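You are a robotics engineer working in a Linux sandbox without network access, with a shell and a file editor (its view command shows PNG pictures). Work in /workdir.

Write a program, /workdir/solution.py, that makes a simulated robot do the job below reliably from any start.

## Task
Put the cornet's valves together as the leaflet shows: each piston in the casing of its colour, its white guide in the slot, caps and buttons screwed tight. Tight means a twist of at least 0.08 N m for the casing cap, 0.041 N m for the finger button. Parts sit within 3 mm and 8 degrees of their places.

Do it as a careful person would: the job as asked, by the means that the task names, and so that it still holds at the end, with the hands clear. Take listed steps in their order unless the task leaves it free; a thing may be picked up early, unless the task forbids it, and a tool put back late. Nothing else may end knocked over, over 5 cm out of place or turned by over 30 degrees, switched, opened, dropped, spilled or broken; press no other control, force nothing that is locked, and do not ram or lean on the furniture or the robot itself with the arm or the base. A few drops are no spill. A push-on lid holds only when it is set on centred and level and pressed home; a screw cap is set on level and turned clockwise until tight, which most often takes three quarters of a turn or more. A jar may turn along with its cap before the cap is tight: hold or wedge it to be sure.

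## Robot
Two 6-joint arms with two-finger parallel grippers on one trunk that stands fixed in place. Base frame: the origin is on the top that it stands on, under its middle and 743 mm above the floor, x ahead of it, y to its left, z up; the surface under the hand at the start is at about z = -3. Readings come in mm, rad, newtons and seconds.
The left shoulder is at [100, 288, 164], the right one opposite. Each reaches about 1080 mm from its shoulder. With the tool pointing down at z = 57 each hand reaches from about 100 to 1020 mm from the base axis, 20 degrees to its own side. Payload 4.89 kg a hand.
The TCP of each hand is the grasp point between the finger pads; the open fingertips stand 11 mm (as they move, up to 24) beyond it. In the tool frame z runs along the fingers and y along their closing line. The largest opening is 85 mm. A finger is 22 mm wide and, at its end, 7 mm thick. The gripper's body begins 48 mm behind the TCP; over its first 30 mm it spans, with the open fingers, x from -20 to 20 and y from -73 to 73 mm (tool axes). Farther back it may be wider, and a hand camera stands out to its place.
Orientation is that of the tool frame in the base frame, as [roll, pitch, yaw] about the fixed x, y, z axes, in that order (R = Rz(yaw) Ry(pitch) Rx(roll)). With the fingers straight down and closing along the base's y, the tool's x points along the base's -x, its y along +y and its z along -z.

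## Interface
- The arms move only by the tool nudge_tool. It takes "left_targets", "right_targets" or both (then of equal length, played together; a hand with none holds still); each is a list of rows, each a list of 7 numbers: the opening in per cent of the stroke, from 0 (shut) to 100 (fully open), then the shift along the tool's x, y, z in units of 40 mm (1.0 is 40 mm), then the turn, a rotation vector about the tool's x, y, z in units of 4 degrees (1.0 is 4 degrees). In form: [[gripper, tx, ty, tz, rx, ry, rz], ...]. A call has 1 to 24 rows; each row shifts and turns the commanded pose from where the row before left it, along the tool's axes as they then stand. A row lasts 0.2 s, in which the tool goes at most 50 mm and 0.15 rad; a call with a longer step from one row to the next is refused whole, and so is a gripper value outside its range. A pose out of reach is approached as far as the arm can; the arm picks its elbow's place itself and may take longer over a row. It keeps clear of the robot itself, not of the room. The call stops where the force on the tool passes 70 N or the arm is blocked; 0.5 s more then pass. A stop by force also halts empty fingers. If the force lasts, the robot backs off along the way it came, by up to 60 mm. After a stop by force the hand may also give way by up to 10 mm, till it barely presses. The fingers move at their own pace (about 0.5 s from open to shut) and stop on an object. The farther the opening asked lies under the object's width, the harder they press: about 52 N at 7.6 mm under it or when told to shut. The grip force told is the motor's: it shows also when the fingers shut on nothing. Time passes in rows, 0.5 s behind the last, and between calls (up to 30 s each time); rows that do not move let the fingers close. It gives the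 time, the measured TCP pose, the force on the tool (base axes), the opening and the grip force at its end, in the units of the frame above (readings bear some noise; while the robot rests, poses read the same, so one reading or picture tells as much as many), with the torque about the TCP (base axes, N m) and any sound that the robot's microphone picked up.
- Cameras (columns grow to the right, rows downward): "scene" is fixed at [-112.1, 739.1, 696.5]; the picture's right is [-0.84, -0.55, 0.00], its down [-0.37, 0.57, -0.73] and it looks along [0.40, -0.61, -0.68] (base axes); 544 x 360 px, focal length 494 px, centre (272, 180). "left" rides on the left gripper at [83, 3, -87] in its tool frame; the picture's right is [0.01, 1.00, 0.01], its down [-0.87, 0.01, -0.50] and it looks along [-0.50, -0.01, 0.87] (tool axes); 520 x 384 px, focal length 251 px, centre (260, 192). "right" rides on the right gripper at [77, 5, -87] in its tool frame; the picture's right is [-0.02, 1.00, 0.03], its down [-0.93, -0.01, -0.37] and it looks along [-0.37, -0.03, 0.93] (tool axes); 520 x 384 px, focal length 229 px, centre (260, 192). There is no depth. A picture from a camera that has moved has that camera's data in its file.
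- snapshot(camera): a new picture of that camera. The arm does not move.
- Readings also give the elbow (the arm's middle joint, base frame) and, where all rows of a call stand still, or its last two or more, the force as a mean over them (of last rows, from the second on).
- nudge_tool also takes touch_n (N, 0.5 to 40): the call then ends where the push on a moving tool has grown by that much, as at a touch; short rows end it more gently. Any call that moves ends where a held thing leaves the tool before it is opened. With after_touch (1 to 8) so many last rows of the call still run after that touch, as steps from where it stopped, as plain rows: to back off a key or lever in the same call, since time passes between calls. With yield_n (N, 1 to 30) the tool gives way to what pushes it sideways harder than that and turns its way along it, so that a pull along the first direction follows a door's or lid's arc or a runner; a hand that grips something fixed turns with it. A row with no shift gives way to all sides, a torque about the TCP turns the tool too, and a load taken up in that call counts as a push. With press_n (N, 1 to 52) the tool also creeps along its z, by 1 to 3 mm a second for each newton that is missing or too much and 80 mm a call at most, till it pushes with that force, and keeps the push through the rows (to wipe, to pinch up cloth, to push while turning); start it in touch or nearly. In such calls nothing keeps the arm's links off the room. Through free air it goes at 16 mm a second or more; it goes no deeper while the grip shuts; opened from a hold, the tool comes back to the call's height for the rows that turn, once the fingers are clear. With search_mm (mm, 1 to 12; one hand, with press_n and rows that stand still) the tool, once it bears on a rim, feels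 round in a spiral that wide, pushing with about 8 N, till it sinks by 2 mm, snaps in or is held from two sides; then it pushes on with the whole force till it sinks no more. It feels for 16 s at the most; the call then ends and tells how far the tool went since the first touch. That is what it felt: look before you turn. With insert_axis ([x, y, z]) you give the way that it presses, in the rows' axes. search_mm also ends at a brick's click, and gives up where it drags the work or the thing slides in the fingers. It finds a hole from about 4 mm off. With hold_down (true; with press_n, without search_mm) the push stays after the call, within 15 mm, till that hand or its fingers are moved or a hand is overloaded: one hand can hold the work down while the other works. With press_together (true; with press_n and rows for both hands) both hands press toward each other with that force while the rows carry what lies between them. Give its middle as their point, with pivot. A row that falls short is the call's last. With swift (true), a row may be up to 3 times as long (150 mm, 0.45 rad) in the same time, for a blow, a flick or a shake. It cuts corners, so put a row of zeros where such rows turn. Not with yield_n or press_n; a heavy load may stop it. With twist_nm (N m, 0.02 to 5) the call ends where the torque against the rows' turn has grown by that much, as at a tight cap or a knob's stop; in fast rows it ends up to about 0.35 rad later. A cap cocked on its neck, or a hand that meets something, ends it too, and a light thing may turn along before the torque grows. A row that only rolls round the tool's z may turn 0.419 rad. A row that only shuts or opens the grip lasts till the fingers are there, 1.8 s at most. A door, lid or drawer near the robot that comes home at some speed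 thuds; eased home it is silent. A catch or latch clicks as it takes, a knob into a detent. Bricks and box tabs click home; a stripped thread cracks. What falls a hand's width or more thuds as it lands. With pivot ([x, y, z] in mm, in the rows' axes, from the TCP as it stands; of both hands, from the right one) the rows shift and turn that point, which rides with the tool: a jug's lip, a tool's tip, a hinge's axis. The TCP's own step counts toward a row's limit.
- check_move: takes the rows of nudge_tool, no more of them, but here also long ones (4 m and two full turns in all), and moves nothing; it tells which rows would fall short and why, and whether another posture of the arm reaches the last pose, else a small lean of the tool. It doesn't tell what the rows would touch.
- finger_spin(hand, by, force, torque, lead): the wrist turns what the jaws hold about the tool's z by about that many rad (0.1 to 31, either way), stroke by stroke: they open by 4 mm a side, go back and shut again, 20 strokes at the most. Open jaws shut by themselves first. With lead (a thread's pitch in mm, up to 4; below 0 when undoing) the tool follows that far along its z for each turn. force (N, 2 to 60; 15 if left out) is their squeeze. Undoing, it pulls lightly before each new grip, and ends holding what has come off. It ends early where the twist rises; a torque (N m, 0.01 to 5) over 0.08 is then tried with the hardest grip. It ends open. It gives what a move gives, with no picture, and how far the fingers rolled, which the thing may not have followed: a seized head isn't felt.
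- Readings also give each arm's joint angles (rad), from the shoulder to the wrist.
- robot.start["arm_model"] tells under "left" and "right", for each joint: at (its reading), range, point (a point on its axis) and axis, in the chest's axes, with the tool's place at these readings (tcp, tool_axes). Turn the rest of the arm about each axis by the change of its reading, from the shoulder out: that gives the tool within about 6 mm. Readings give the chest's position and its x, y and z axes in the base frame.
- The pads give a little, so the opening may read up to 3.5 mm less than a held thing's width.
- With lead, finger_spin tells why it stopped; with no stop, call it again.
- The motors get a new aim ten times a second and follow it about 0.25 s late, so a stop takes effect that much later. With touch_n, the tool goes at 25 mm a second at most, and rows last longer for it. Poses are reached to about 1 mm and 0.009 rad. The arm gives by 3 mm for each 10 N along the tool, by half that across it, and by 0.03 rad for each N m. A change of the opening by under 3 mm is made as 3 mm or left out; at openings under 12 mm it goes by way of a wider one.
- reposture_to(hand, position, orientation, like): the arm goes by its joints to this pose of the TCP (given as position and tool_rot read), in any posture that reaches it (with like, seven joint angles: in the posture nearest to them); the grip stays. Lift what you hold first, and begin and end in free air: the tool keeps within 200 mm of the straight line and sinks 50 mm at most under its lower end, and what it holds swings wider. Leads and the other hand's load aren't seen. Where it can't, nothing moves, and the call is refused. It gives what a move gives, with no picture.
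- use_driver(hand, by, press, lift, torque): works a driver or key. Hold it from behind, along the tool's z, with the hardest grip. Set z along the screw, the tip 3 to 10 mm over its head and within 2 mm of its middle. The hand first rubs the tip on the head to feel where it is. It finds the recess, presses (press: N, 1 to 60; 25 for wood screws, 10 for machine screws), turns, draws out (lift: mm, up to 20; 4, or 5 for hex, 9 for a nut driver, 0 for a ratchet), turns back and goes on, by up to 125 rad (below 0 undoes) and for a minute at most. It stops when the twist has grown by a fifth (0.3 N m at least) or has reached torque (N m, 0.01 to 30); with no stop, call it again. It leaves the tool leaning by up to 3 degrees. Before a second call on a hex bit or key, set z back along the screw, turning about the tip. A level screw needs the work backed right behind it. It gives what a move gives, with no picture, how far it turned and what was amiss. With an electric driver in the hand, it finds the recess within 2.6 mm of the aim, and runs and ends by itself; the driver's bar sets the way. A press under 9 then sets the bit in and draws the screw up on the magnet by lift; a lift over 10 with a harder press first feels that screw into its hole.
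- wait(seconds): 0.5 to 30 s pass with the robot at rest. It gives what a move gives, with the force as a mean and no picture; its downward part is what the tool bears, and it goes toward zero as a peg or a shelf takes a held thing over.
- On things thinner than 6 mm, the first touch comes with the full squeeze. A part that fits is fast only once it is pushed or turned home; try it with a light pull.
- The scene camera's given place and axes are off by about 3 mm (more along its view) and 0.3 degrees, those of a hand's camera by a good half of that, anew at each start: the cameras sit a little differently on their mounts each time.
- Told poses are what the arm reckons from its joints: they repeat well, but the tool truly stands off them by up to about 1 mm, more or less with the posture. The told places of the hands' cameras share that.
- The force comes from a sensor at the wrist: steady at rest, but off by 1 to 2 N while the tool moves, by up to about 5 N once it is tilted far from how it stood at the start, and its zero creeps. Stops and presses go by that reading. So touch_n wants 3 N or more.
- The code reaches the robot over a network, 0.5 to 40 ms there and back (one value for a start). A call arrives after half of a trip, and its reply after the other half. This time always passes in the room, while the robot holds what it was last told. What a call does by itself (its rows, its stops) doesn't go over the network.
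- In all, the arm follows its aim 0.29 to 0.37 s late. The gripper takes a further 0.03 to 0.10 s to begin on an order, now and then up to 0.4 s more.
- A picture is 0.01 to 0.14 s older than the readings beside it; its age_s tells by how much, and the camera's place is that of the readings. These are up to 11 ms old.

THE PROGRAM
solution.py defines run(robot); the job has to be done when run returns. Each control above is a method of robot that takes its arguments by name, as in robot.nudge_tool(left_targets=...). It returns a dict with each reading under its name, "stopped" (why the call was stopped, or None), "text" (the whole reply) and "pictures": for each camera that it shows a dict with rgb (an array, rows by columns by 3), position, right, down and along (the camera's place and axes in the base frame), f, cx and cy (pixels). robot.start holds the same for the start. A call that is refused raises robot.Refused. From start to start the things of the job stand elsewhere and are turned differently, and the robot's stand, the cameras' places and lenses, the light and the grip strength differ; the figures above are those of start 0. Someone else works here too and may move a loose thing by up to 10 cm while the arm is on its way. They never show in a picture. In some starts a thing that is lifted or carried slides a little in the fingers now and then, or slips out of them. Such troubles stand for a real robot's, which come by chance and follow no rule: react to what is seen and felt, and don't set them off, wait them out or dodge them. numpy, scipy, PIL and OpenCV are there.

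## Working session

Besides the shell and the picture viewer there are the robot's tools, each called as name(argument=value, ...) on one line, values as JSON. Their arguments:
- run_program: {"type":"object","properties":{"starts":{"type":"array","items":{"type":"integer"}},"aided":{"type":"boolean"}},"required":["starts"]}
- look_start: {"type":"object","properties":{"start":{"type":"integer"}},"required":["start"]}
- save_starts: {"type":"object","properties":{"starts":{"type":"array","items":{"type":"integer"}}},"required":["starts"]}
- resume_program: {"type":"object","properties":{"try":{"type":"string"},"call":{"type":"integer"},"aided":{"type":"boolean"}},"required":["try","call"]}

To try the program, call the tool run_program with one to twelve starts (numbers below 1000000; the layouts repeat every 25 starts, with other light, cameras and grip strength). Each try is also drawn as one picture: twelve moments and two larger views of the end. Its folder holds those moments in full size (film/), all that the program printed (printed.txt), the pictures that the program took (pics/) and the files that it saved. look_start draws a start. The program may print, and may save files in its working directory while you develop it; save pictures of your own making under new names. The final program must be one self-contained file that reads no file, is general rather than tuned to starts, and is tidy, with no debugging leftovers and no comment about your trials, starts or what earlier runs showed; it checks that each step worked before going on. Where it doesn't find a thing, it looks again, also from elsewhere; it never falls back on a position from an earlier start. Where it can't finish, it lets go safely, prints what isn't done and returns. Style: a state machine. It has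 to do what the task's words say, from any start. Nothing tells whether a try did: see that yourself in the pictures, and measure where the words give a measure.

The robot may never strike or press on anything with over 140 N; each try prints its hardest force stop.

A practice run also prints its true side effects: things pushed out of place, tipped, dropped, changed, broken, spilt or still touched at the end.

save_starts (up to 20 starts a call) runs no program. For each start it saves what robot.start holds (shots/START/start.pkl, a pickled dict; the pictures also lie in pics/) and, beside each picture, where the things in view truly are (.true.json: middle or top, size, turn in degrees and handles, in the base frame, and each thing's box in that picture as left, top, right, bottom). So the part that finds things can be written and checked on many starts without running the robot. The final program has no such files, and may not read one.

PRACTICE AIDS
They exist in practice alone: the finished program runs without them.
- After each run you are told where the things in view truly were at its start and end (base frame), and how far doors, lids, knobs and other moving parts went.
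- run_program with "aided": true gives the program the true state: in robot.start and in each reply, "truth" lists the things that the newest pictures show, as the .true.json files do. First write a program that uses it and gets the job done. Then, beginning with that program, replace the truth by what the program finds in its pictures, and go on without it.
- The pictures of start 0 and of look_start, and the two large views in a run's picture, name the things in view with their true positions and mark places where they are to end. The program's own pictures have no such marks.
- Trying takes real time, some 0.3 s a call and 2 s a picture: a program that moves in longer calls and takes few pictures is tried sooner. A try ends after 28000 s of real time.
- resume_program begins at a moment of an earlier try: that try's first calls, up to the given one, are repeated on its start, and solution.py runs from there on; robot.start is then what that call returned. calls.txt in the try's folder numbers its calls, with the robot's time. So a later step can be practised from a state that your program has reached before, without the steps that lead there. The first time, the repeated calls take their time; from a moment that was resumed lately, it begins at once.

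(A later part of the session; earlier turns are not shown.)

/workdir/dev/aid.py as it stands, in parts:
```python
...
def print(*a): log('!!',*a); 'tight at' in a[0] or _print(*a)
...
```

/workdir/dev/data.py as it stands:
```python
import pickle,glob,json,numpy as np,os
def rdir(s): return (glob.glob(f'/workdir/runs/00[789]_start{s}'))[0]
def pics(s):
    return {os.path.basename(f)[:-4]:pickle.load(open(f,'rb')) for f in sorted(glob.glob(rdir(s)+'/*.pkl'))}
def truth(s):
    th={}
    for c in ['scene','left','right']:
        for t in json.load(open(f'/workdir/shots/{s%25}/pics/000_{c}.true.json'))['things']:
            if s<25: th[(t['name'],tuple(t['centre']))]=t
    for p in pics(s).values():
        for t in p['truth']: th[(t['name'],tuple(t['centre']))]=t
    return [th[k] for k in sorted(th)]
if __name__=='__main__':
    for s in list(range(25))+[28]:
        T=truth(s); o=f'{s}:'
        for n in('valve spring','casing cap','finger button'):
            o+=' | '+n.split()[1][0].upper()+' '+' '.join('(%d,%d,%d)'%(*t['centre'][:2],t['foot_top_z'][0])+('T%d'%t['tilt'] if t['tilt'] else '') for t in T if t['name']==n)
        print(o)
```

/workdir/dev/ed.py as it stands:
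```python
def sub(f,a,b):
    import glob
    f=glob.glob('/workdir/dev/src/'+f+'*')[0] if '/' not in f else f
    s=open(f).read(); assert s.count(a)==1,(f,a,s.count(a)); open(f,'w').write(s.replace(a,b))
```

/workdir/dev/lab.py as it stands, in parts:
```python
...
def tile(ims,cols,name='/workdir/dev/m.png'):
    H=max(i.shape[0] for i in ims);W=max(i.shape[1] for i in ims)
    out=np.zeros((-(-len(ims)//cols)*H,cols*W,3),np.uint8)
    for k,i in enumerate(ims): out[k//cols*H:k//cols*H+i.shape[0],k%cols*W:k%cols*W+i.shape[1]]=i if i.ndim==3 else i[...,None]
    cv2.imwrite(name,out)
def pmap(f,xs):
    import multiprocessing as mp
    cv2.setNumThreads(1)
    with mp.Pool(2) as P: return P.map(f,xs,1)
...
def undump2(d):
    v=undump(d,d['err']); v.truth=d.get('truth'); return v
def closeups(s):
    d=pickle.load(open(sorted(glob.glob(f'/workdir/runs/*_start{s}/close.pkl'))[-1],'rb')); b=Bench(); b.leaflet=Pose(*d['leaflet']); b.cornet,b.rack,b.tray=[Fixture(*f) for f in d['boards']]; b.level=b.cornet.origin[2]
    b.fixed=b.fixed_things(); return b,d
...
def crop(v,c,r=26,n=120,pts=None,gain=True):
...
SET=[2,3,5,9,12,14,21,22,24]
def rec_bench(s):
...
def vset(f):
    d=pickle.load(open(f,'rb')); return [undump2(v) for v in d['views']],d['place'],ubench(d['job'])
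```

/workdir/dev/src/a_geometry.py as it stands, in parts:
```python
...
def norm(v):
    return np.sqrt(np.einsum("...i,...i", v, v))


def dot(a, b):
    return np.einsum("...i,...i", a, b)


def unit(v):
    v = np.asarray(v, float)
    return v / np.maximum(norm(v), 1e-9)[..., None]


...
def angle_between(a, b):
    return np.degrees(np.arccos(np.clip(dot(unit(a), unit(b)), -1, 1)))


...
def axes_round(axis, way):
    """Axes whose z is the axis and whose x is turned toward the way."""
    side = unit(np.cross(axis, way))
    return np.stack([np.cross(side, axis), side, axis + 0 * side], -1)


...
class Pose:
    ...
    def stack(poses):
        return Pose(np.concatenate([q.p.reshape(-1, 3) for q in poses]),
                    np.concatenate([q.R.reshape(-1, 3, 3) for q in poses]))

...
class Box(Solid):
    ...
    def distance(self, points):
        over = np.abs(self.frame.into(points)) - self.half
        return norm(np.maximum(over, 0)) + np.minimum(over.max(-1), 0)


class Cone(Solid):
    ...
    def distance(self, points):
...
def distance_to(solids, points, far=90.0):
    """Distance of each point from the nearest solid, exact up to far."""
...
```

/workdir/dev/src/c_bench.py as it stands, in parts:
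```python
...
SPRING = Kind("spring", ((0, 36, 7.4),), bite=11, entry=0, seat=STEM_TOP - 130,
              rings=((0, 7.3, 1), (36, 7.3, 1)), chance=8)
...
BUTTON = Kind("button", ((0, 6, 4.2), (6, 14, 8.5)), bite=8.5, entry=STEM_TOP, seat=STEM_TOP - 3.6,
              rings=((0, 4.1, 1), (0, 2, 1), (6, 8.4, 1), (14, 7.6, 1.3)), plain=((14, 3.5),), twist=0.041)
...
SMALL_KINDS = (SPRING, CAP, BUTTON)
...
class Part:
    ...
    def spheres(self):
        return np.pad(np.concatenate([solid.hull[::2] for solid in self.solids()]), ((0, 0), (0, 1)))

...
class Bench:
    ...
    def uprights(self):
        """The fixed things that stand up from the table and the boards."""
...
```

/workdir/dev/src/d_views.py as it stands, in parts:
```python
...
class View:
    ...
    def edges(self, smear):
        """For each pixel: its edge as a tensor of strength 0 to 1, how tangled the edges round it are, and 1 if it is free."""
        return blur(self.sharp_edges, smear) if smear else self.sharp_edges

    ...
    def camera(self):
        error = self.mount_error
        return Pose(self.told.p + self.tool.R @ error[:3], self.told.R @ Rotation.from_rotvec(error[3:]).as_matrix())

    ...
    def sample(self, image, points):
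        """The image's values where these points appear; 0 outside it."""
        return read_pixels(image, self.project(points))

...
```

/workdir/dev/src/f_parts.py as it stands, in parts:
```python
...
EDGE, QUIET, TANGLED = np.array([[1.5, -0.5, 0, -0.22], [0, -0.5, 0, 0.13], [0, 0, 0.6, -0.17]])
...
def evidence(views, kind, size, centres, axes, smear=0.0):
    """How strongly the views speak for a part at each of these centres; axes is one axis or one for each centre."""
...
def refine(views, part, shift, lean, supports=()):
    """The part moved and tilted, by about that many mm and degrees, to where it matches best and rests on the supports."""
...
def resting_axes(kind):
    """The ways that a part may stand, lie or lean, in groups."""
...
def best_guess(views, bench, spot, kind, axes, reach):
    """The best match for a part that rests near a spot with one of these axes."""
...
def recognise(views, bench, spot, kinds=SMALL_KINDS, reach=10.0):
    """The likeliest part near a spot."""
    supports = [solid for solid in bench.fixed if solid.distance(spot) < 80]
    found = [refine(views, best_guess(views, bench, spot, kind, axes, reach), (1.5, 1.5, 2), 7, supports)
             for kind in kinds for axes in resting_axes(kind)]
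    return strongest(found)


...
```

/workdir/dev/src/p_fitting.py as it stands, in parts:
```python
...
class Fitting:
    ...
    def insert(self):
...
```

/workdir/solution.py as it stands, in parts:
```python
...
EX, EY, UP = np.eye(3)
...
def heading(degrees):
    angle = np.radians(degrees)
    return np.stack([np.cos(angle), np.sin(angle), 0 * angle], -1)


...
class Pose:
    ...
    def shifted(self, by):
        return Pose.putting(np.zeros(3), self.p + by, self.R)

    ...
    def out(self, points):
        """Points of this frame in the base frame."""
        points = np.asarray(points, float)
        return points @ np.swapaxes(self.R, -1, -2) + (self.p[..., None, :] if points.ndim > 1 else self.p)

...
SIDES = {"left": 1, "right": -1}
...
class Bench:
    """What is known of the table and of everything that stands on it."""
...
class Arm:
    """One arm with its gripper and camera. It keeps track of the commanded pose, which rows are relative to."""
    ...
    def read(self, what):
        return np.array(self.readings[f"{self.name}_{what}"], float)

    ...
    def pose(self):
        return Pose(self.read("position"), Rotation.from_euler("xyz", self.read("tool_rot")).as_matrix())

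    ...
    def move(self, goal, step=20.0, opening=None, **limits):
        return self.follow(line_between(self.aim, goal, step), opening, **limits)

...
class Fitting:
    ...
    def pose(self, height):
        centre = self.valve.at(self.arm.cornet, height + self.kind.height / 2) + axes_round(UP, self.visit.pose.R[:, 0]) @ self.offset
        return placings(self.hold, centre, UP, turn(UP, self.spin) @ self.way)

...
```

resume_program(try="029_start8", call=161, aided=true)

```text
start 8: the program ran to its end; ended at 251 s after 12 calls; force stops 0; side effects: none; picture: runs/030_start8/film.png
truly, at the start (base frame, mm): red piston middle [236.0, 265.0, 45.0], turned -50.0 degrees; green piston middle [287.0, 271.0, 45.0], turned -135.0 degrees; valve spring middle [479.0, 228.0, 7.0], turned -56.0 degrees; blue piston middle [185.0, 260.0, 45.0], turned -65.0 degrees; finger button middle [400.0, -435.0, -3.0], turned -53.0 degrees; casing cap middle [53.0, -133.0, -5.0], turned 99.0 degrees; leaflet middle [505.0, -32.0, 123.0], turned -93.0 degrees
truly, at the end (base frame, mm): valve spring middle [319.0, -20.0, 7.0], turned 88.0 degrees; red piston middle [236.0, 265.0, 45.0], turned -50.0 degrees; valve spring middle [305.0, 113.0, 7.0], turned -111.0 degrees; green piston middle [287.0, 271.0, 45.0], turned -135.0 degrees; valve spring middle [225.0, -16.0, 119.0], turned -41.0 degrees; blue piston middle [185.0, 260.0, 45.0], turned -65.0 degrees; casing cap middle [267.0, -307.0, 3.0], turned 77.0 degrees; finger button middle [400.0, -435.0, -3.0], turned -53.0 degrees; casing cap middle [53.0, -133.0, -5.0], turned 99.0 degrees; finger button middle [214.0, -316.0, 5.0], turned -61.0 degrees; casing cap middle [106.0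, -43.0, -5.0], turned 0.0 degrees; finger button middle [136.0, -175.0, -3.0], turned 157.0 degrees; leaflet middle [505.0, -32.0, 123.0], turned -93.0 degrees
-9.2 [ 0.8 -0.4  1. ] 14.0
-10.3 [ 1.4 -0.4  0.2] 14.0
-11.1 [1.1 0.  3.3] 14.0
-11.1 [0.6 0.8 7.8] 14.0
-11.1 [-0.2  2.1 12.7] 14.0
-11.1 [ 0.2  2.9 15.7] 14.0
-11.1 [-0.2  4.2 20.1] 14.0
19.9 [([319.0, -20.0, 7.0], 0), ([305.0, 113.0, 7.0], 0), ([225.0, -16.0, 119.0], 12)]
19.9 [([319.0, -20.0, 7.0], 0), ([305.0, 113.0, 7.0], 0), ([225.0, -16.0, 119.0], 12)]
```

```bash
cd /workdir && cat > dev/e14.py <<'E'
def run(robot):
    np.set_printoptions(suppress=True,precision=1)
    rd=dict(robot.start); b=Bench(); L,R=[Arm(robot,rd,b,n) for n in SIDES]; L.other,R.other=R,L; L.opening=9.3; z0=L.pose.p[2]; P=L.aim; foot=np.array([1.3,0,48]); axis=np.array([225.8,-43.5,0])+25.15*heading(95.43)
    print('start',(L.pose.out(foot)-axis)[:2]); P=P.shifted((axis-P.out(foot))*[1,1,0])
    for o in np.r_[[[0,0,0]],.8*heading(np.arange(0,360,90.)),1.6*heading(np.arange(0,360,45.))]:
        L.move(P.shifted(o)); L.move(P.shifted(o-7*UP),1.5); print(o[:2],(L.pose.out(foot)-axis)[:2],round(L.pose.p[2]-z0-7.2,1),L.read('wrist_force')); L.move(P.shifted(o))
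E
cat dev/src/*.py dev/e14.py > solution.py
```

```text
(no output)
```

resume_program(try="029_start8", call=161, aided=true)

```text
start 8: the program ran to its end; ended at 283 s after 39 calls; force stops 0; side effects: cornet spring3 is still touched; picture: runs/031_start8/film.png
truly, at the start (base frame, mm): red piston middle [236.0, 265.0, 45.0], turned -50.0 degrees; green piston middle [287.0, 271.0, 45.0], turned -135.0 degrees; valve spring middle [479.0, 228.0, 7.0], turned -56.0 degrees; blue piston middle [185.0, 260.0, 45.0], turned -65.0 degrees; finger button middle [400.0, -435.0, -3.0], turned -53.0 degrees; casing cap middle [53.0, -133.0, -5.0], turned 99.0 degrees; leaflet middle [505.0, -32.0, 123.0], turned -93.0 degrees
truly, at the end (base frame, mm): valve spring middle [319.0, -20.0, 7.0], turned 88.0 degrees; red piston middle [236.0, 265.0, 45.0], turned -50.0 degrees; valve spring middle [305.0, 113.0, 7.0], turned -111.0 degrees; green piston middle [287.0, 271.0, 45.0], turned -135.0 degrees; valve spring middle [224.0, -19.0, 125.0], turned -35.0 degrees; blue piston middle [185.0, 260.0, 45.0], turned -65.0 degrees; casing cap middle [267.0, -307.0, 3.0], turned 77.0 degrees; finger button middle [400.0, -435.0, -3.0], turned -53.0 degrees; casing cap middle [53.0, -133.0, -5.0], turned 99.0 degrees; finger button middle [214.0, -316.0, 5.0], turned -61.0 degrees; casing cap middle [106.0, -43.0, -5.0], turned 0.0 degrees; finger button middle [136.0, -175.0, -3.0], turned 157.0 degrees; leaflet middle [505.0, -32.0, 123.0], turned -93.0 degrees
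start [-0.4 -0.5]
[0. 0.] [-0.2 -0.7] -11.0 [0.1 1.7 8.7]
[0.8 0. ] [1.2 0.1] -14.0 [ 0.2 -1.4  0.3]
[0.  0.8] [0.2 0.3] -14.4 [ 0.   0.8 -0.1]
[-0.8  0. ] [-0.1 -0.5] -11.2 [0.4 2.1 7.9]
[-0.  -0.8] [ 0.3 -0.8] -11.4 [0.  2.4 8.2]
[1.6 0. ] [ 1.3 -0.1] -14.3 [0.6 0.1 0.2]
[1.1 1.1] [0.8 0.9] -14.3 [ 0.1  0.5 -0.2]
[0.  1.6] [0.  0.8] -14.5 [0.4 0.4 0.3]
[-1.1  1.1] [-0.5  0.6] -11.2 [2.1 0.4 7.4]
[-1.6  0. ] [-0.6 -0.3] -11.2 [2.5 1.6 7.4]
[-1.1 -1.1] [-0.7 -0.3] -11.1 [0.9 5.4 9. ]
[-0.  -1.6] [ 0.2 -0.7] -14.6 [2. 3. 1.]
[ 1.1 -1.1] [ 0.8 -0.7] -14.4 [0.9 3.1 0.9]
```

```bash
cd /workdir && export OMP_NUM_THREADS=1 && cat > dev/t.py <<'E'
exec(open('dev/lab.py').read())
V,c,b=vset('runs/029_start18/views0215.pkl'); S=[s for s in b.fixed if s.distance(c)<80]
for k in (SPRING,BUTTON):
    p=refine(V,best_guess(V,b,c,k,[UP],10),(1.5,1.5,2),7,S); print(k.name,p.centre,p.strength,[int(evidence([v],k,p.size,p.centre[None],p.axis)[0]) for v in V])
print([(int(norm(v.camera.p-c)),int(angle_between(v.camera.p-c,UP))) for v in V])
tile([crop(v,c,40,300) for v in V]+[cv2.resize(v.rgb[...,::-1],(300,222)) for v in V],3)
E
python3 dev/t.py; grep -A40 "^864" runs/029_start1/log.txt | grep -E "sinks|stem|tw |range|tight" | cut -c1-150
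```

```text
spring [115.91 293.87   9.88] 11.76653246893568 [22, -4, 20]
button [116.58 293.68  -0.73] 14.580604191566715 [43, 0, 3]
[(156, 1), (157, 61), (156, 61)]
871   sinks True to 22.30 at 21.7* [0. 0.] 0.00 [-0.2 -0.6  1. ]
873   on stem True
873   range 45
912 !! The blue valve's button is tight at 0.50 N m.
912   tw 10/1 -10/1 0/0 0/1 0/1 0/1 0/0 10/0 0/1 -10*/0
948   sinks True to 22.30 at 22.5* [0. 0.] 0.00 [ 1.7 -2.2 -0.5]
950   on stem True
950   range 40
992 !! The green valve's button is tight at 0.17 N m.
992   tw 20/-0 40/-0 40/-1 30/-0 30/-1 20/-1 20/-1 20/-1 20/-1 20/-1 70*/-1
```

View /workdir/dev/m.png

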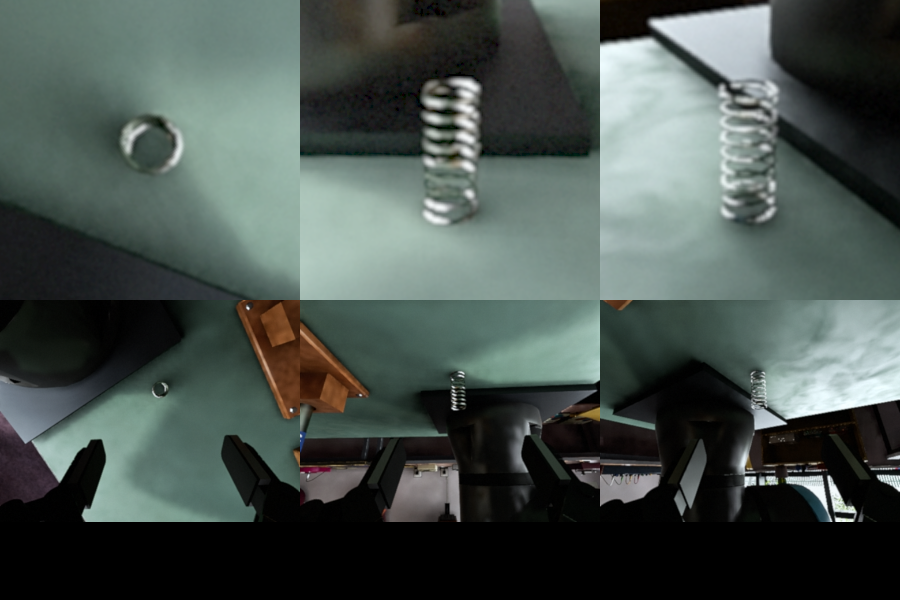

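```bash
cd /workdir && export OMP_NUM_THREADS=1 && python3 - <<'E'
import sys; sys.path.insert(0,'dev')
from ed import sub
sub('f_','EDGE, QUIET, TANGLED = np.array([[1.5, -0.5, 0, -0.22], [0, -0.5, 0, 0.13], [0, 0, 0.6, -0.17]])','''EDGE, QUIET, TANGLED = (1.5, -0.5, 0, -0.22), (0, -0.5, 0, 0.13), (0, 0, 0.6, -0.17)
COIL, COIL_OUTLINE = (0.2, 0.2, 0.4, -0.28), (1.0, 0, 0, -0.22)''')
sub('f_','UP, EDGE, (high - low) / count, False))','UP, COIL_OUTLINE if kind is SPRING else EDGE, (high - low) / count, False))')
sub('f_','EY, TANGLED, 3, False)','EY, COIL, 3, False)')
sub('f_','''    total = 0
    for view in views:
        sight = unit(view.camera.p - centres)
        side = unit(np.cross(axes, sight) + 1e-6)
        frames = np.stack([np.cross(side, axes), side, axes + 0 * side], -2)
''','''    sums = []
    for view in views:
        sight = unit(view.camera.p - centres)
        frames = np.swapaxes(axes_round(axes, sight + 1e-6), -1, -2)
''')
sub('f_','''        total = total + dot(values, weights[below] * (1 - index % 1) + weights[below + 1] * (index % 1))
    return total / len(views) - kind''','''        sums.append(dot(values, weights[below] * (1 - index % 1) + weights[below + 1] * (index % 1)))
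    return np.mean(np.minimum(sums, np.sort(sums, 0)[-min(2, len(views))] + 15), 0) - kind''')
E
cat > dev/t_rec.py <<'E'
exec(open('dev/lab.py').read())
def nm(p): return p.kind.name[0]+'%d'%p.tilt
def sets(s):
    if isinstance(s,int):
        b=rec_bench(s); _,d=closeups(s)
        for t,vs in d['parts']: yield [undump2(x) for x in vs],t,b,d['truth']
    else:
        for f in sorted(glob.glob(s+'/views*.pkl'))[:16]:
            V,c,b=vset(f); T=[t for t in (V[0].truth if V else []) if norm(c-t['centre'])<12]
            if T: yield V,T[0],b,[t for v in V for t in v.truth]
def one(s):
  out=[]; rng=np.random.default_rng(0)
  for vs,t,b,TT in sets(s):
    n=t['name'].split()[1]
    if n=='piston' or not any(x['centre']==t['centre'] for x in vs[-1].truth): continue
    c=np.array(t['centre']); t0=time.time(); x=c+rng.uniform(-4,4,3); S=[q for q in b.fixed if q.distance(c)<80]
    F=sorted([refine(vs,best_guess(vs,b,x,k,a,10),(1.5,1.5,2),7,S) for k in SMALL_KINDS for a in resting_axes(k)],key=lambda p:-p.strength); p=F[0]
    alt=[f for f in F if f.kind is not p.kind or (angle_between(f.axis,p.axis)>20 and p.kind is not SPRING)][0]
    ok=p.kind.name==n and abs(p.tilt-t['tilt'])<8 and norm(p.centre-c)<2.2
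    out.append((1,ok,n[0]+str(t['tilt']),nm(p),p.strength,nm(alt),alt.strength,p.centre-c,time.time()-t0,[crop(v,c,pts=p.spheres()[:,:3]) for v in (vs*2)[:4]]))
    if len(sys.argv)>1:
        C=c+45*heading(np.arange(0,360,20.)); C=[x for x in C if min(norm((x-u['centre'])[:2]) for u in TT)>35 and distance_to(b.uprights(),x)>12]
        if C:
          x=max(C,key=lambda x:sum(v.sample(v.edges(8),x)[3] for v in vs)); p=recognise(vs,b,x)
          out.append((0,0,'-',nm(p),p.strength,'',0,0,0,[crop(v,p.centre,pts=p.spheres()[:,:3]) for v in (vs*2)[:4]]))
  return out
O=sum(pmap(one,SET+glob.glob('runs/029_*')),[]); P=[o for o in O if o[0]]; N=sorted([o for o in O if not o[0]],key=lambda o:-o[4])
for k in 'scb':
    X=sorted([o for o in P if o[2][0]==k],key=lambda o:(o[1],o[4]-o[6])); print(k,len(X),np.mean([o[7] for o in X if o[1]],0),np.std([o[7] for o in X if o[1]],0),'min %d'%min(o[4] for o in X),' '.join('%s%s:%d/%s:%d'%('' if o[1] else '!!'+o[2]+'>',*o[3:7]) for o in X[:9]))
print('neg',' '.join('%s:%d'%o[3:5] for o in N[:15]),'time',np.mean([o[8] for o in P]))
tile(sum([o[9] for o in [o for o in P if not o[1]][:9]+N[:9]],[]) or [np.zeros((9,9))],12)
E
time python3 dev/t_rec.py n
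```

```text
s 40 [-0.22 -0.03 -0.35] [0.42 0.49 0.42] min 11 !!s0>b178:11/b1:10 s1:13/b22:10 s91:21/b155:5 s0:27/b156:6 s1:34/b177:10 s0:32/b156:8 s1:29/b175:5 s0:32/b176:6 s0:35/b0:9
c 29 [-0.03 -0.08 -0.21] [0.4  0.39 0.39] min 14 c0:14/b2:6 c2:52/c177:33 c0:36/c174:13 c29:55/c160:24 c1:55/c179:21 c24:42/c177:5 c0:68/c179:31 c1:64/c179:25 c0:72/c179:33
b 31 [-0.13 -0.04 -0.32] [0.42 0.43 0.45] min 16 b91:16/b1:7 b89:16/b18:6 b1:25/b177:15 b179:18/b155:5 b87:21/b26:7 b87:26/b157:7 b2:33/b166:13 b1:40/b177:18 b0:35/b161:13
neg c137:5 c141:2 b93:1 b86:1 b1:1 b179:0 b177:0 b179:0 b155:0 b156:0 b49:0 b24:0 b90:-1 b25:-1 b90:-1 time 0.8467240405082702
real	1m29.454s
user	2m54.176s
sys	0m1.266s
```

```bash
cd /workdir && wc -l dev/src/*.py && cat dev/mk.sh && cat dev/aid.py
```

```text
  201 dev/src/a_geometry.py
   88 dev/src/b_robot_model.py
  219 dev/src/c_bench.py
  114 dev/src/d_views.py
  247 dev/src/e_fixtures.py
  153 dev/src/f_parts.py
  290 dev/src/m_arm.py
  132 dev/src/n_plans.py
  111 dev/src/p_fitting.py
  265 dev/src/z_job.py
 1820 total
#!/bin/bash
# mk.sh [job pickle to resume from]
cd /workdir; cat dev/src/*.py dev/aid.py > solution.py
[ -n "$1" ] && python3 -c "
import sys,zlib,base64; print('import zlib,base64; RESUME=zlib.decompress(base64.b64decode(%r)); G[\"n\"]=%d'%(base64.b64encode(zlib.compress(open('$1','rb').read())),int('$1'[-8:-4])))" >> solution.py
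python3 -m pyflakes solution.py 2>/dev/null | grep -v "redefinition" ; python3 -m py_compile solution.py

import pickle,time
np.set_printoptions(suppress=True,linewidth=200,precision=1)
def dump(v): return dict(pic=dict(rgb=v.rgb,position=v.told.p,right=v.told.R[:,0],down=v.told.R[:,1],along=v.told.R[:,2],f=v.focal,cx=v.middle[0]+.5,cy=v.middle[1]+.5),tool=(v.tool.p,v.tool.R),opening=v.opening,arms=[(a.start,a.start+a.axis*a.length,a.radius) for a in v.arms],err=v.mount_error.copy(),truth=getattr(v,'truth',None))
def dpart(p): return p and (ORDER.index(p.kind),p.size,p.centre,p.axis,p.colour,p.guide,p.strength,p.examined)
def upart(d): return d and Part(ORDER[d[0]],*d[1:])
def dfix(f): return f and (f.origin,f.yaw,f.size)
def ufix(f): return f and Fixture(*f)
G={'n':0,'job':None,'truth':[]}
LOG=open('log.txt','w')
def log(*a): LOG.write('%d '%G['n']+' '.join(('%.2f'%x if isinstance(x,float) else str(x)) for x in a)+'\n'); LOG.flush()
_print=print
def print(*a): log('!!',*a); 'tight at' in a[0] or _print(*a)
def pp(p): return p and '%s%s T%d s%.0f'%(p.kind.name,p.centre,p.tilt,min(p.strength,999))+(' %s g%.0f'%(p.colour,bearing(p.guide)) if p.colour else '')
def near_truth(c):
    T=[t for t in G['truth'] if t['name'].split()[-1] in('spring','piston','cap','button')]
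    if not T: return ''
    t=min(T,key=lambda t:norm(c-t['centre'])); return '| true %s %s T%s Y%s'%(t['name'],np.array(t['centre'])-c,t['tilt'],t['yaw'])
class Spy:
    def __init__(s,robot): s.r=robot; s.start=robot.start; s.Refused=robot.Refused
    def __getattr__(s,n):
        def f(**k):
            G['n']+=1; r=getattr(s.r,n)(**k)
            if n=='snapshot': G['truth']=r.get('truth') or []
            if r.get('stopped') and 'asked' not in r['stopped']: log('STOP',r['stopped'])
            if 'heard' in r['text']: log([l for l in r['text'].split('\n') if 'heard' in l][0][:90])
            return r
        return f
def after(cls,name):
    def deco(g):
        f=getattr(cls,name) if cls else globals()[name]
        def w(*a,**k): r=f(*a,**k); g(r,*a,**k); return r
        setattr(cls,name,w) if cls else globals().update({name:w})
    return deco
@after(Arm,'look')
def _(v,a): v.truth=G['truth']
@after(Arm,'close_on')
def _(r,a,p):
    if G['state']!='tighten' or not r: log('  close',r,a.gap,p.width,a.read('grasp_force'),a.read('wrist_force'))
@after(Arm,'move')
def _(r,a,*x,**k):
    if 'twist_nm' in k: G['tw'].append('%.0f%s/%.0f'%(1000*a.read('wrist_torque')[2],'*' if r else '',a.read('wrist_force')[2]))
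@after(Fitting,'sinks')
def _(r,f,a,b,*x): log('  sinks',r,'to',float(b),'at',G.get('h'),f.offset[:2],float(f.spin),f.arm.read('wrist_force'))
@after(Arm,'feel')
def _(r,a,*x):
    f=G['job'].fitting
    if f: G['h']='%.1f%s'%(f.height(),'*' if r else '')
@after(Fitting,'is_on_stem')
def _(r,f): log('  on stem',r)
@after(Fitting,'stroke_range')
def _(r,f,o): log('  range',r)
@after(Job,'close_views')
def _(r,j,a,place,*x): pickle.dump(dict(views=[dump(v) for v in r],place=place,job=djob(j)),open('views%04d.pkl'%G['n'],'wb')); log('  views',a.name,len(r),place,near_truth(place))
@after(None,'recognise')
def _(r,*a): log('  rec',pp(r),near_truth(r.centre))
@after(Job,'read_piston')
def _(r,*a): log('  piston',pp(r),near_truth(r.centre))
@after(None,'fit_rims')
def _(r,*a): log('  rims',r[0].at(RIM_HEIGHT*UP),r[0].yaw,'%.3f'%r[0].size,r[1])
@after(None,'seen_in_hand')
def _(r,v,h):
    pickle.dump(dict(view=dump(v),hold=dpart(h)),open('hand%04d.pkl'%G['n'],'wb')); log('  hand',pp(h),'->',r.centre-h.centre,r.tilt-h.tilt,'miss',v.tool.p-G['job'].arm.aim.p,near_truth(r.carried_by(v.tool).centre))
def djob(j):
    b=j.bench
    return dict(level=b.level,leaflet=b.leaflet and (b.leaflet.p,b.leaflet.R),fix=[dfix(f) for f in(b.cornet,b.rack,b.tray)],parts=[dpart(p) for p in b.parts],valves=[(v.place,v.colour,[dpart(p) for p in v.parts]) for v in b.valves],
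        arms=[(a.aim.p,a.aim.R,a.opening,dpart(a.held),a.mount_error,dfix(a.cornet)) for a in j.arms],hope=j.hope.astype(np.float16))
def ujob(j,d):
    b=j.bench; b.level=d['level']; b.leaflet=Pose(*d['leaflet']); b.cornet,b.rack,b.tray=map(ufix,d['fix']); b.parts=list(map(upart,d['parts'])); b.valves=[Valve(y,c,list(map(upart,P))) for y,c,P in d['valves']]; b.fixed=b.fixed_things()
    for a,(p,R,o,h,e,c) in zip(j.arms,d['arms']): a.aim,a.opening,a.held,a.mount_error,a.cornet=Pose(p,R),o,upart(h),e,ufix(c)
    j.hope=d['hope'].astype(float); j.spots[...,2]=b.floor(j.spots)
def traced(name):
    f=getattr(Job,name)
    def w(j):
        if name=='survey' and RESUME: ujob(j,pickle.loads(RESUME)); return State.CHOOSE
        if name=='choose': pickle.dump(djob(j),open('job%04d.pkl'%G['n'],'wb'))
        G['state']=name; G['tw']=[]
        if name!='choose': log(name.upper(),j.arm.name,'t%.0f cpu%.0f'%(j.arm.readings['t'],time.process_time()))
        try: r=f(j)
        finally:
            if G['tw']: log('  tw',' '.join(G['tw']))
            if name=='survey': pickle.dump({a.name[0]+str(i):dump(v) for a in j.arms for i,v in enumerate(j.overview[a])},open('overview.pkl','wb'))
        if name=='choose': log('CHOOSE',j.kind.name,j.valve.colour,pp(j.part))
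        if name=='sight_valves': log([(v.place,v.colour) for v in j.bench.valves],'level',j.bench.level,'\n   '+'; '.join(pp(p) for p in sorted(j.bench.parts,key=lambda p:-p.strength)[3:15]))
        return r
    setattr(Job,name,w)
for _s in State:
    if _s is not State.END: traced(_s.name.lower())
RESUME=None
def run(robot):
    G['job']=Job(Spy(robot)); G['job'].run()
```

```bash
cd /workdir && cat dev/src/a_*.py dev/src/b_*.py
```

```text
"""Puts the three valves of a cornet together: springs, pistons, caps, finger buttons.

Lengths are in mm and in the base frame. Measures of the cornet and its parts are nominal; they are
multiplied by the size factor that is measured on the cornet. The state machine is at the end.
"""
import collections
import contextlib
import enum
import functools
import itertools
import math
from dataclasses import dataclass, field, replace

import cv2
import numpy as np
from scipy import ndimage
from scipy.optimize import least_squares
from scipy.sparse.csgraph import dijkstra
from scipy.spatial.transform import Rotation

# ---------------------------------------------------------------------------------------- geometry

EX, EY, UP = np.eye(3)
POINTING_DOWN = np.diag([-1.0, 1.0, -1.0])


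def norm(v):
    return np.sqrt(np.einsum("...i,...i", v, v))


def dot(a, b):
    return np.einsum("...i,...i", a, b)


def unit(v):
    v = np.asarray(v, float)
    return v / np.maximum(norm(v), 1e-9)[..., None]


def wrap(degrees):
    return (degrees + 180.0) % 360.0 - 180.0


def turn(axis, degrees):
    """Rotation matrix, or matrices, about an axis."""
    vector = np.radians(degrees)[..., None] * np.asarray(axis, float)
    return Rotation.from_rotvec(vector.reshape(-1, 3)).as_matrix().reshape(*vector.shape, 3)


def heading(degrees):
    angle = np.radians(degrees)
    return np.stack([np.cos(angle), np.sin(angle), 0 * angle], -1)


def bearing(v):
    return np.degrees(np.arctan2(v[..., 1], v[..., 0]))


def angle_between(a, b):
    return np.degrees(np.arccos(np.clip(dot(unit(a), unit(b)), -1, 1)))


def across(axis):
    """Two unit vectors at right angles to an axis and to each other."""
    first = unit(np.cross(axis, [0.31, 0.52, 0.43]))
    return first, np.cross(axis, first)


def axes_round(axis, way):
    """Axes whose z is the axis and whose x is turned toward the way."""
    side = unit(np.cross(axis, way))
    return np.stack([np.cross(side, axis), side, axis + 0 * side], -1)


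def tool_axes(yaw, pitch=0.0, roll=0.0):
    """The tool pointing down, its camera looking toward yaw; pitch tips the fingers that way."""
    return turn(UP, yaw) @ turn(-EY, pitch) @ turn(EX, roll) @ POINTING_DOWN


@dataclass(frozen=True)
class Pose:
    """A rigid placement, or an array of them."""
    p: np.ndarray
    R: np.ndarray

    def __getitem__(self, index):
        return Pose(self.p[index], self.R[index])

    def __len__(self):
        return len(self.p)

    @staticmethod
    def stack(poses):
        return Pose(np.concatenate([q.p.reshape(-1, 3) for q in poses]),
                    np.concatenate([q.R.reshape(-1, 3, 3) for q in poses]))

    @staticmethod
    def putting(local, target, axes):
        """The pose with these axes that puts a point of its own frame on the target."""
        p = target - np.einsum("...ij,...j", axes, np.asarray(local, float))
        return Pose(p, np.broadcast_to(axes, (*p.shape, 3)).copy())

    def shifted(self, by):
        return Pose.putting(np.zeros(3), self.p + by, self.R)

    def backed(self, distance):
        return self.shifted(-distance * self.R[..., 2])

    def out(self, points):
        """Points of this frame in the base frame."""
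        points = np.asarray(points, float)
        return points @ np.swapaxes(self.R, -1, -2) + (self.p[..., None, :] if points.ndim > 1 else self.p)

    def into(self, points):
        return (points - self.p) @ self.R


def line_between(a, b, step=20.0, step_degrees=6.0):
    """Poses along the straight way from a to b, without a."""
    spin = Rotation.from_matrix(a.R.T @ b.R).as_rotvec()
    count = max(1, math.ceil(norm(b.p - a.p) / step), math.ceil(math.degrees(norm(spin)) / step_degrees))
    share = np.arange(1, count + 1)[:, None] / count
    return Pose(a.p + share * (b.p - a.p), a.R @ Rotation.from_rotvec(share * spin).as_matrix())


class Solid:
    """A convex body, with the corners of its hull and the signed distance of points from it."""

    def bounds(self):
        return np.array([self.hull.min(0), self.hull.max(0)])


class Box(Solid):
    def __init__(self, frame, low, high):
        low, high = np.asarray(low, float), np.asarray(high, float)
        self.frame = Pose(frame.out((low + high) / 2), frame.R)
        self.half = (high - low) / 2
        self.hull = frame.out(list(itertools.product(*zip(low, high))))

    def distance(self, points):
        over = np.abs(self.frame.into(points)) - self.half
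        return norm(np.maximum(over, 0)) + np.minimum(over.max(-1), 0)


class Cone(Solid):
    """A cylinder or cone with flat ends."""

    def __init__(self, start, end, radius, end_radius=None):
        self.start, end = np.asarray(start, float), np.asarray(end, float)
        self.axis, self.length = unit(end - self.start), norm(end - self.start)
        self.radius = radius
        end_radius = radius if end_radius is None else end_radius
        self.slope = (end_radius - radius) / self.length
        ring = heading(np.arange(0, 360, 22.5))[:, :2] @ np.array(across(self.axis))
        self.hull = np.r_[self.start + radius * ring, end + end_radius * ring]

    def distance(self, points):
        offset = points - self.start
        along = offset @ self.axis
        radial = np.sqrt(np.maximum(dot(offset, offset) - along ** 2, 0))
        side = (radial - self.radius - self.slope * np.clip(along, 0, self.length)) / math.hypot(1, self.slope)
        ends = np.maximum(-along, along - self.length)
        return np.hypot(np.maximum(side, 0), np.maximum(ends, 0)) + np.minimum(np.maximum(side, ends), 0)


def distance_to(solids, points, far=90.0):
    """Distance of each point from the nearest solid, exact up to far."""
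    flat = points.reshape(-1, 3)
    x, y, z = np.ascontiguousarray(flat.T)
    nearest = np.full(len(flat), far)
    bounds = np.reshape([solid.bounds for solid in solids], (-1, 2, 3)) + [[-far], [far]]
    in_range = ((bounds[:, 0] < flat.max(0, initial=-np.inf)) & (bounds[:, 1] > flat.min(0, initial=np.inf))).all(-1)
    for solid, (low, high) in itertools.compress(zip(solids, bounds), in_range):
        near = np.flatnonzero((z < high[2]) & (z > low[2]) & (x > low[0]) & (x < high[0]) & (y > low[1]) & (y < high[1]))
        if len(near):
            nearest[near] = np.minimum(nearest[near], solid.distance(flat[near]))
    return nearest.reshape(points.shape[:-1])


def distance_to_segment(points, start, end):
    way = end - start
    share = np.clip(dot(points - start, way) / dot(way, way), 0, 1)
    return norm(points - start - share[..., None] * way)


def maximise(score, mean, spread, rounds=8, samples=200):
    """Cross-entropy search; score takes rows of parameters. Gives the best row and its score."""
    rng = np.random.default_rng(0)
    mean, root = np.array(mean, float), np.diag(np.array(spread, float))
    best, best_score = mean, -np.inf
    for _ in range(rounds):
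        rows = mean + rng.standard_normal((samples, len(mean))) @ root.T
        rows[0], rows[1] = mean, best
        scores = score(rows)
        order = np.argsort(-scores)[:max(8, samples // 10)]
        best, best_score = rows[order[0]], scores[order[0]]
        offsets = rows[order] - (mean + rows[order].mean(0)) / 2
        mean = rows[order].mean(0)
        root = np.linalg.cholesky(0.9 * offsets.T @ offsets / len(order) + 0.1 * root @ root.T + 1e-12 * np.eye(len(mean)))
    return best, float(best_score)


# ------------------------------------------------------------------------------------- robot model

SIDES = {"left": 1, "right": -1}
UPPER_ARM, FOREARM, WRIST_ASIDE, WRIST_LINK, TOOL_LENGTH = 425.0, 392.0, 134.0, 100.0, 242.0
JOINT_LOW = np.array([-2.9, -1.6, 0.3, -1.1, 0.35, -3.0])
JOINT_HIGH = np.array([2.9, 1.9, 2.82, 4.7, 2.8, 3.0])
JOINT_STEP = math.radians(0.1)
FULL_OPENING = 85.0
PAD_HALF_WIDTH = 11.0
MAST = (np.array([0.0, 0.0, 70.0]), np.array([-175.0, 0.0, 860.0]), 22)
CAMERA_PLACE = np.array([80.0, 3.0, -87.0])


def arm_base(side):
    return np.array([60.0, 420.0 * side, 164.0])


def joint_angles(side, tool):
    """Inverse kinematics with the elbow up; NaN where a pose is out of reach."""
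    z, x = tool.R[..., 2], tool.R[..., 0]
    wrist = tool.p - TOOL_LENGTH * z - arm_base(side)
    with np.errstate(invalid="ignore"):
        swing = bearing(wrist) + side * np.degrees(np.arcsin(WRIST_ASIDE / norm(wrist[..., :2])))
        ahead = heading(swing)
        inward = -side * np.cross(UP, ahead)
        link = unit(side * np.cross(inward, z))
        reach = wrist - WRIST_LINK * link
        a, c = dot(reach, ahead), reach[..., 2]
        elbow = np.arccos((a * a + c * c - UPPER_ARM ** 2 - FOREARM ** 2) / (2 * UPPER_ARM * FOREARM))
    shoulder = np.arctan2(a, c) - np.arctan2(FOREARM * np.sin(elbow), UPPER_ARM + FOREARM * np.cos(elbow))
    bend = shoulder + elbow - np.arctan2(-link[..., 2], dot(link, ahead))
    roll = -side * np.arctan2(dot(np.cross(-link, x), z), dot(-link, x))
    return np.stack([-side * np.radians(swing), shoulder, elbow, bend, np.arccos(np.clip(dot(z, inward), -1, 1)), roll], -1)


def arm_shape(side, joints):
    """Forward kinematics: the tool's pose, and the links as (start, end, radius) from the base out."""
    swing, shoulder, elbow, bend, tip, roll = np.moveaxis(joints[..., None], -2, 0)
    ahead = heading(np.degrees(-side * swing[..., 0]))
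    inward = -side * np.cross(UP, ahead)
    base = arm_base(side) + 0 * ahead
    knee = base + UPPER_ARM * (np.sin(shoulder) * ahead + np.cos(shoulder) * UP)
    cuff = knee + FOREARM * (np.sin(shoulder + elbow) * ahead + np.cos(shoulder + elbow) * UP)
    link = np.cos(shoulder + elbow - bend) * ahead - np.sin(shoulder + elbow - bend) * UP
    wrist = cuff + WRIST_ASIDE * inward + WRIST_LINK * link
    z = np.cos(tip) * inward + np.sin(tip) * side * np.cross(link, inward)
    x = -np.cos(roll) * link + side * np.sin(roll) * np.cross(z, link)
    links = [(base - 170 * UP, base + 20 * UP, 62), (base + 38 * inward, base + 158 * inward, 52),
             (base + 138 * inward, knee + 138 * inward, 55), (knee + 27 * inward, knee + 150 * inward, 58),
             (knee + 7 * inward, cuff + 7 * inward, 45), (cuff - 13 * inward, cuff + 127 * inward, 50),
             (wrist - 120 * link, wrist, 42), (wrist - 20 * z, wrist + 70 * z, 42)]
    return Pose(wrist + TOOL_LENGTH * z, np.stack([x, np.cross(z, x), z], -1)), links


def fingertip(opening):
    """How far the fingertips stand beyond the TCP."""
    return math.sqrt(57.15 ** 2 - (opening / 2 - 5.1) ** 2) - 32.2


def beads(start, end, radius, count):
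    """Spheres (x, y, z, radius) along a line."""
    share = np.linspace(0, 1, count)[:, None]
    centres = np.asarray(start, float)[..., None, :] * (1 - share) + np.asarray(end, float)[..., None, :] * share
    return np.concatenate([centres, np.full((*centres.shape[:-1], 1), float(radius))], -1)


def finger_pieces(opening):
    """The convex pieces of both fingers, each as spheres in the tool frame; the pads come first."""
    y, tip = opening / 2, fingertip(opening)
    pad = [beads((-11, y + back, tip - up), (11, y + back, tip - up), 0, 3 if up else 5)
           for back in (0, 7.3) for up in (0, 8, 18, 36)]
    pad_back = [beads((x, y + 9, tip - 11), (x, y + 10, tip - 40), 4.5, 4) for x in (-5, 5)]
    knuckle = [beads((x, y + 10, tip - 43), (x, y + 25, tip - 48), 7, 2) for x in (-8, 8)]
    outer = [beads((x, y + 25, tip - 48), (x, 52 + y / 3, -66 - y / 3), 8, 4) for x in (-7, 7)]
    inner = [beads((x, y + 8, tip - 44), (x, 13, -80), 7, 3) for x in (-13, 13)]
    return [np.concatenate(piece) * [1, sign, 1, 1] for piece in (pad, pad_back, knuckle, outer, inner) for sign in (1, -1)]


HAND_BODY = np.concatenate([
    beads((0, -24, -70), (0, 24, -70), 22, 3), beads((0, 0, -108), (0, 0, -135), 41, 2),
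    beads((-41, -5, -98), (-41, 5, -110), 19, 2), beads((45, 0, -104), (55, 0, -102), 16, 2),
    beads((80, -10, -101), (80, 14, -101), 26, 2)])


def hand_spheres(opening):
    return np.concatenate([*finger_pieces(opening), HAND_BODY])
```

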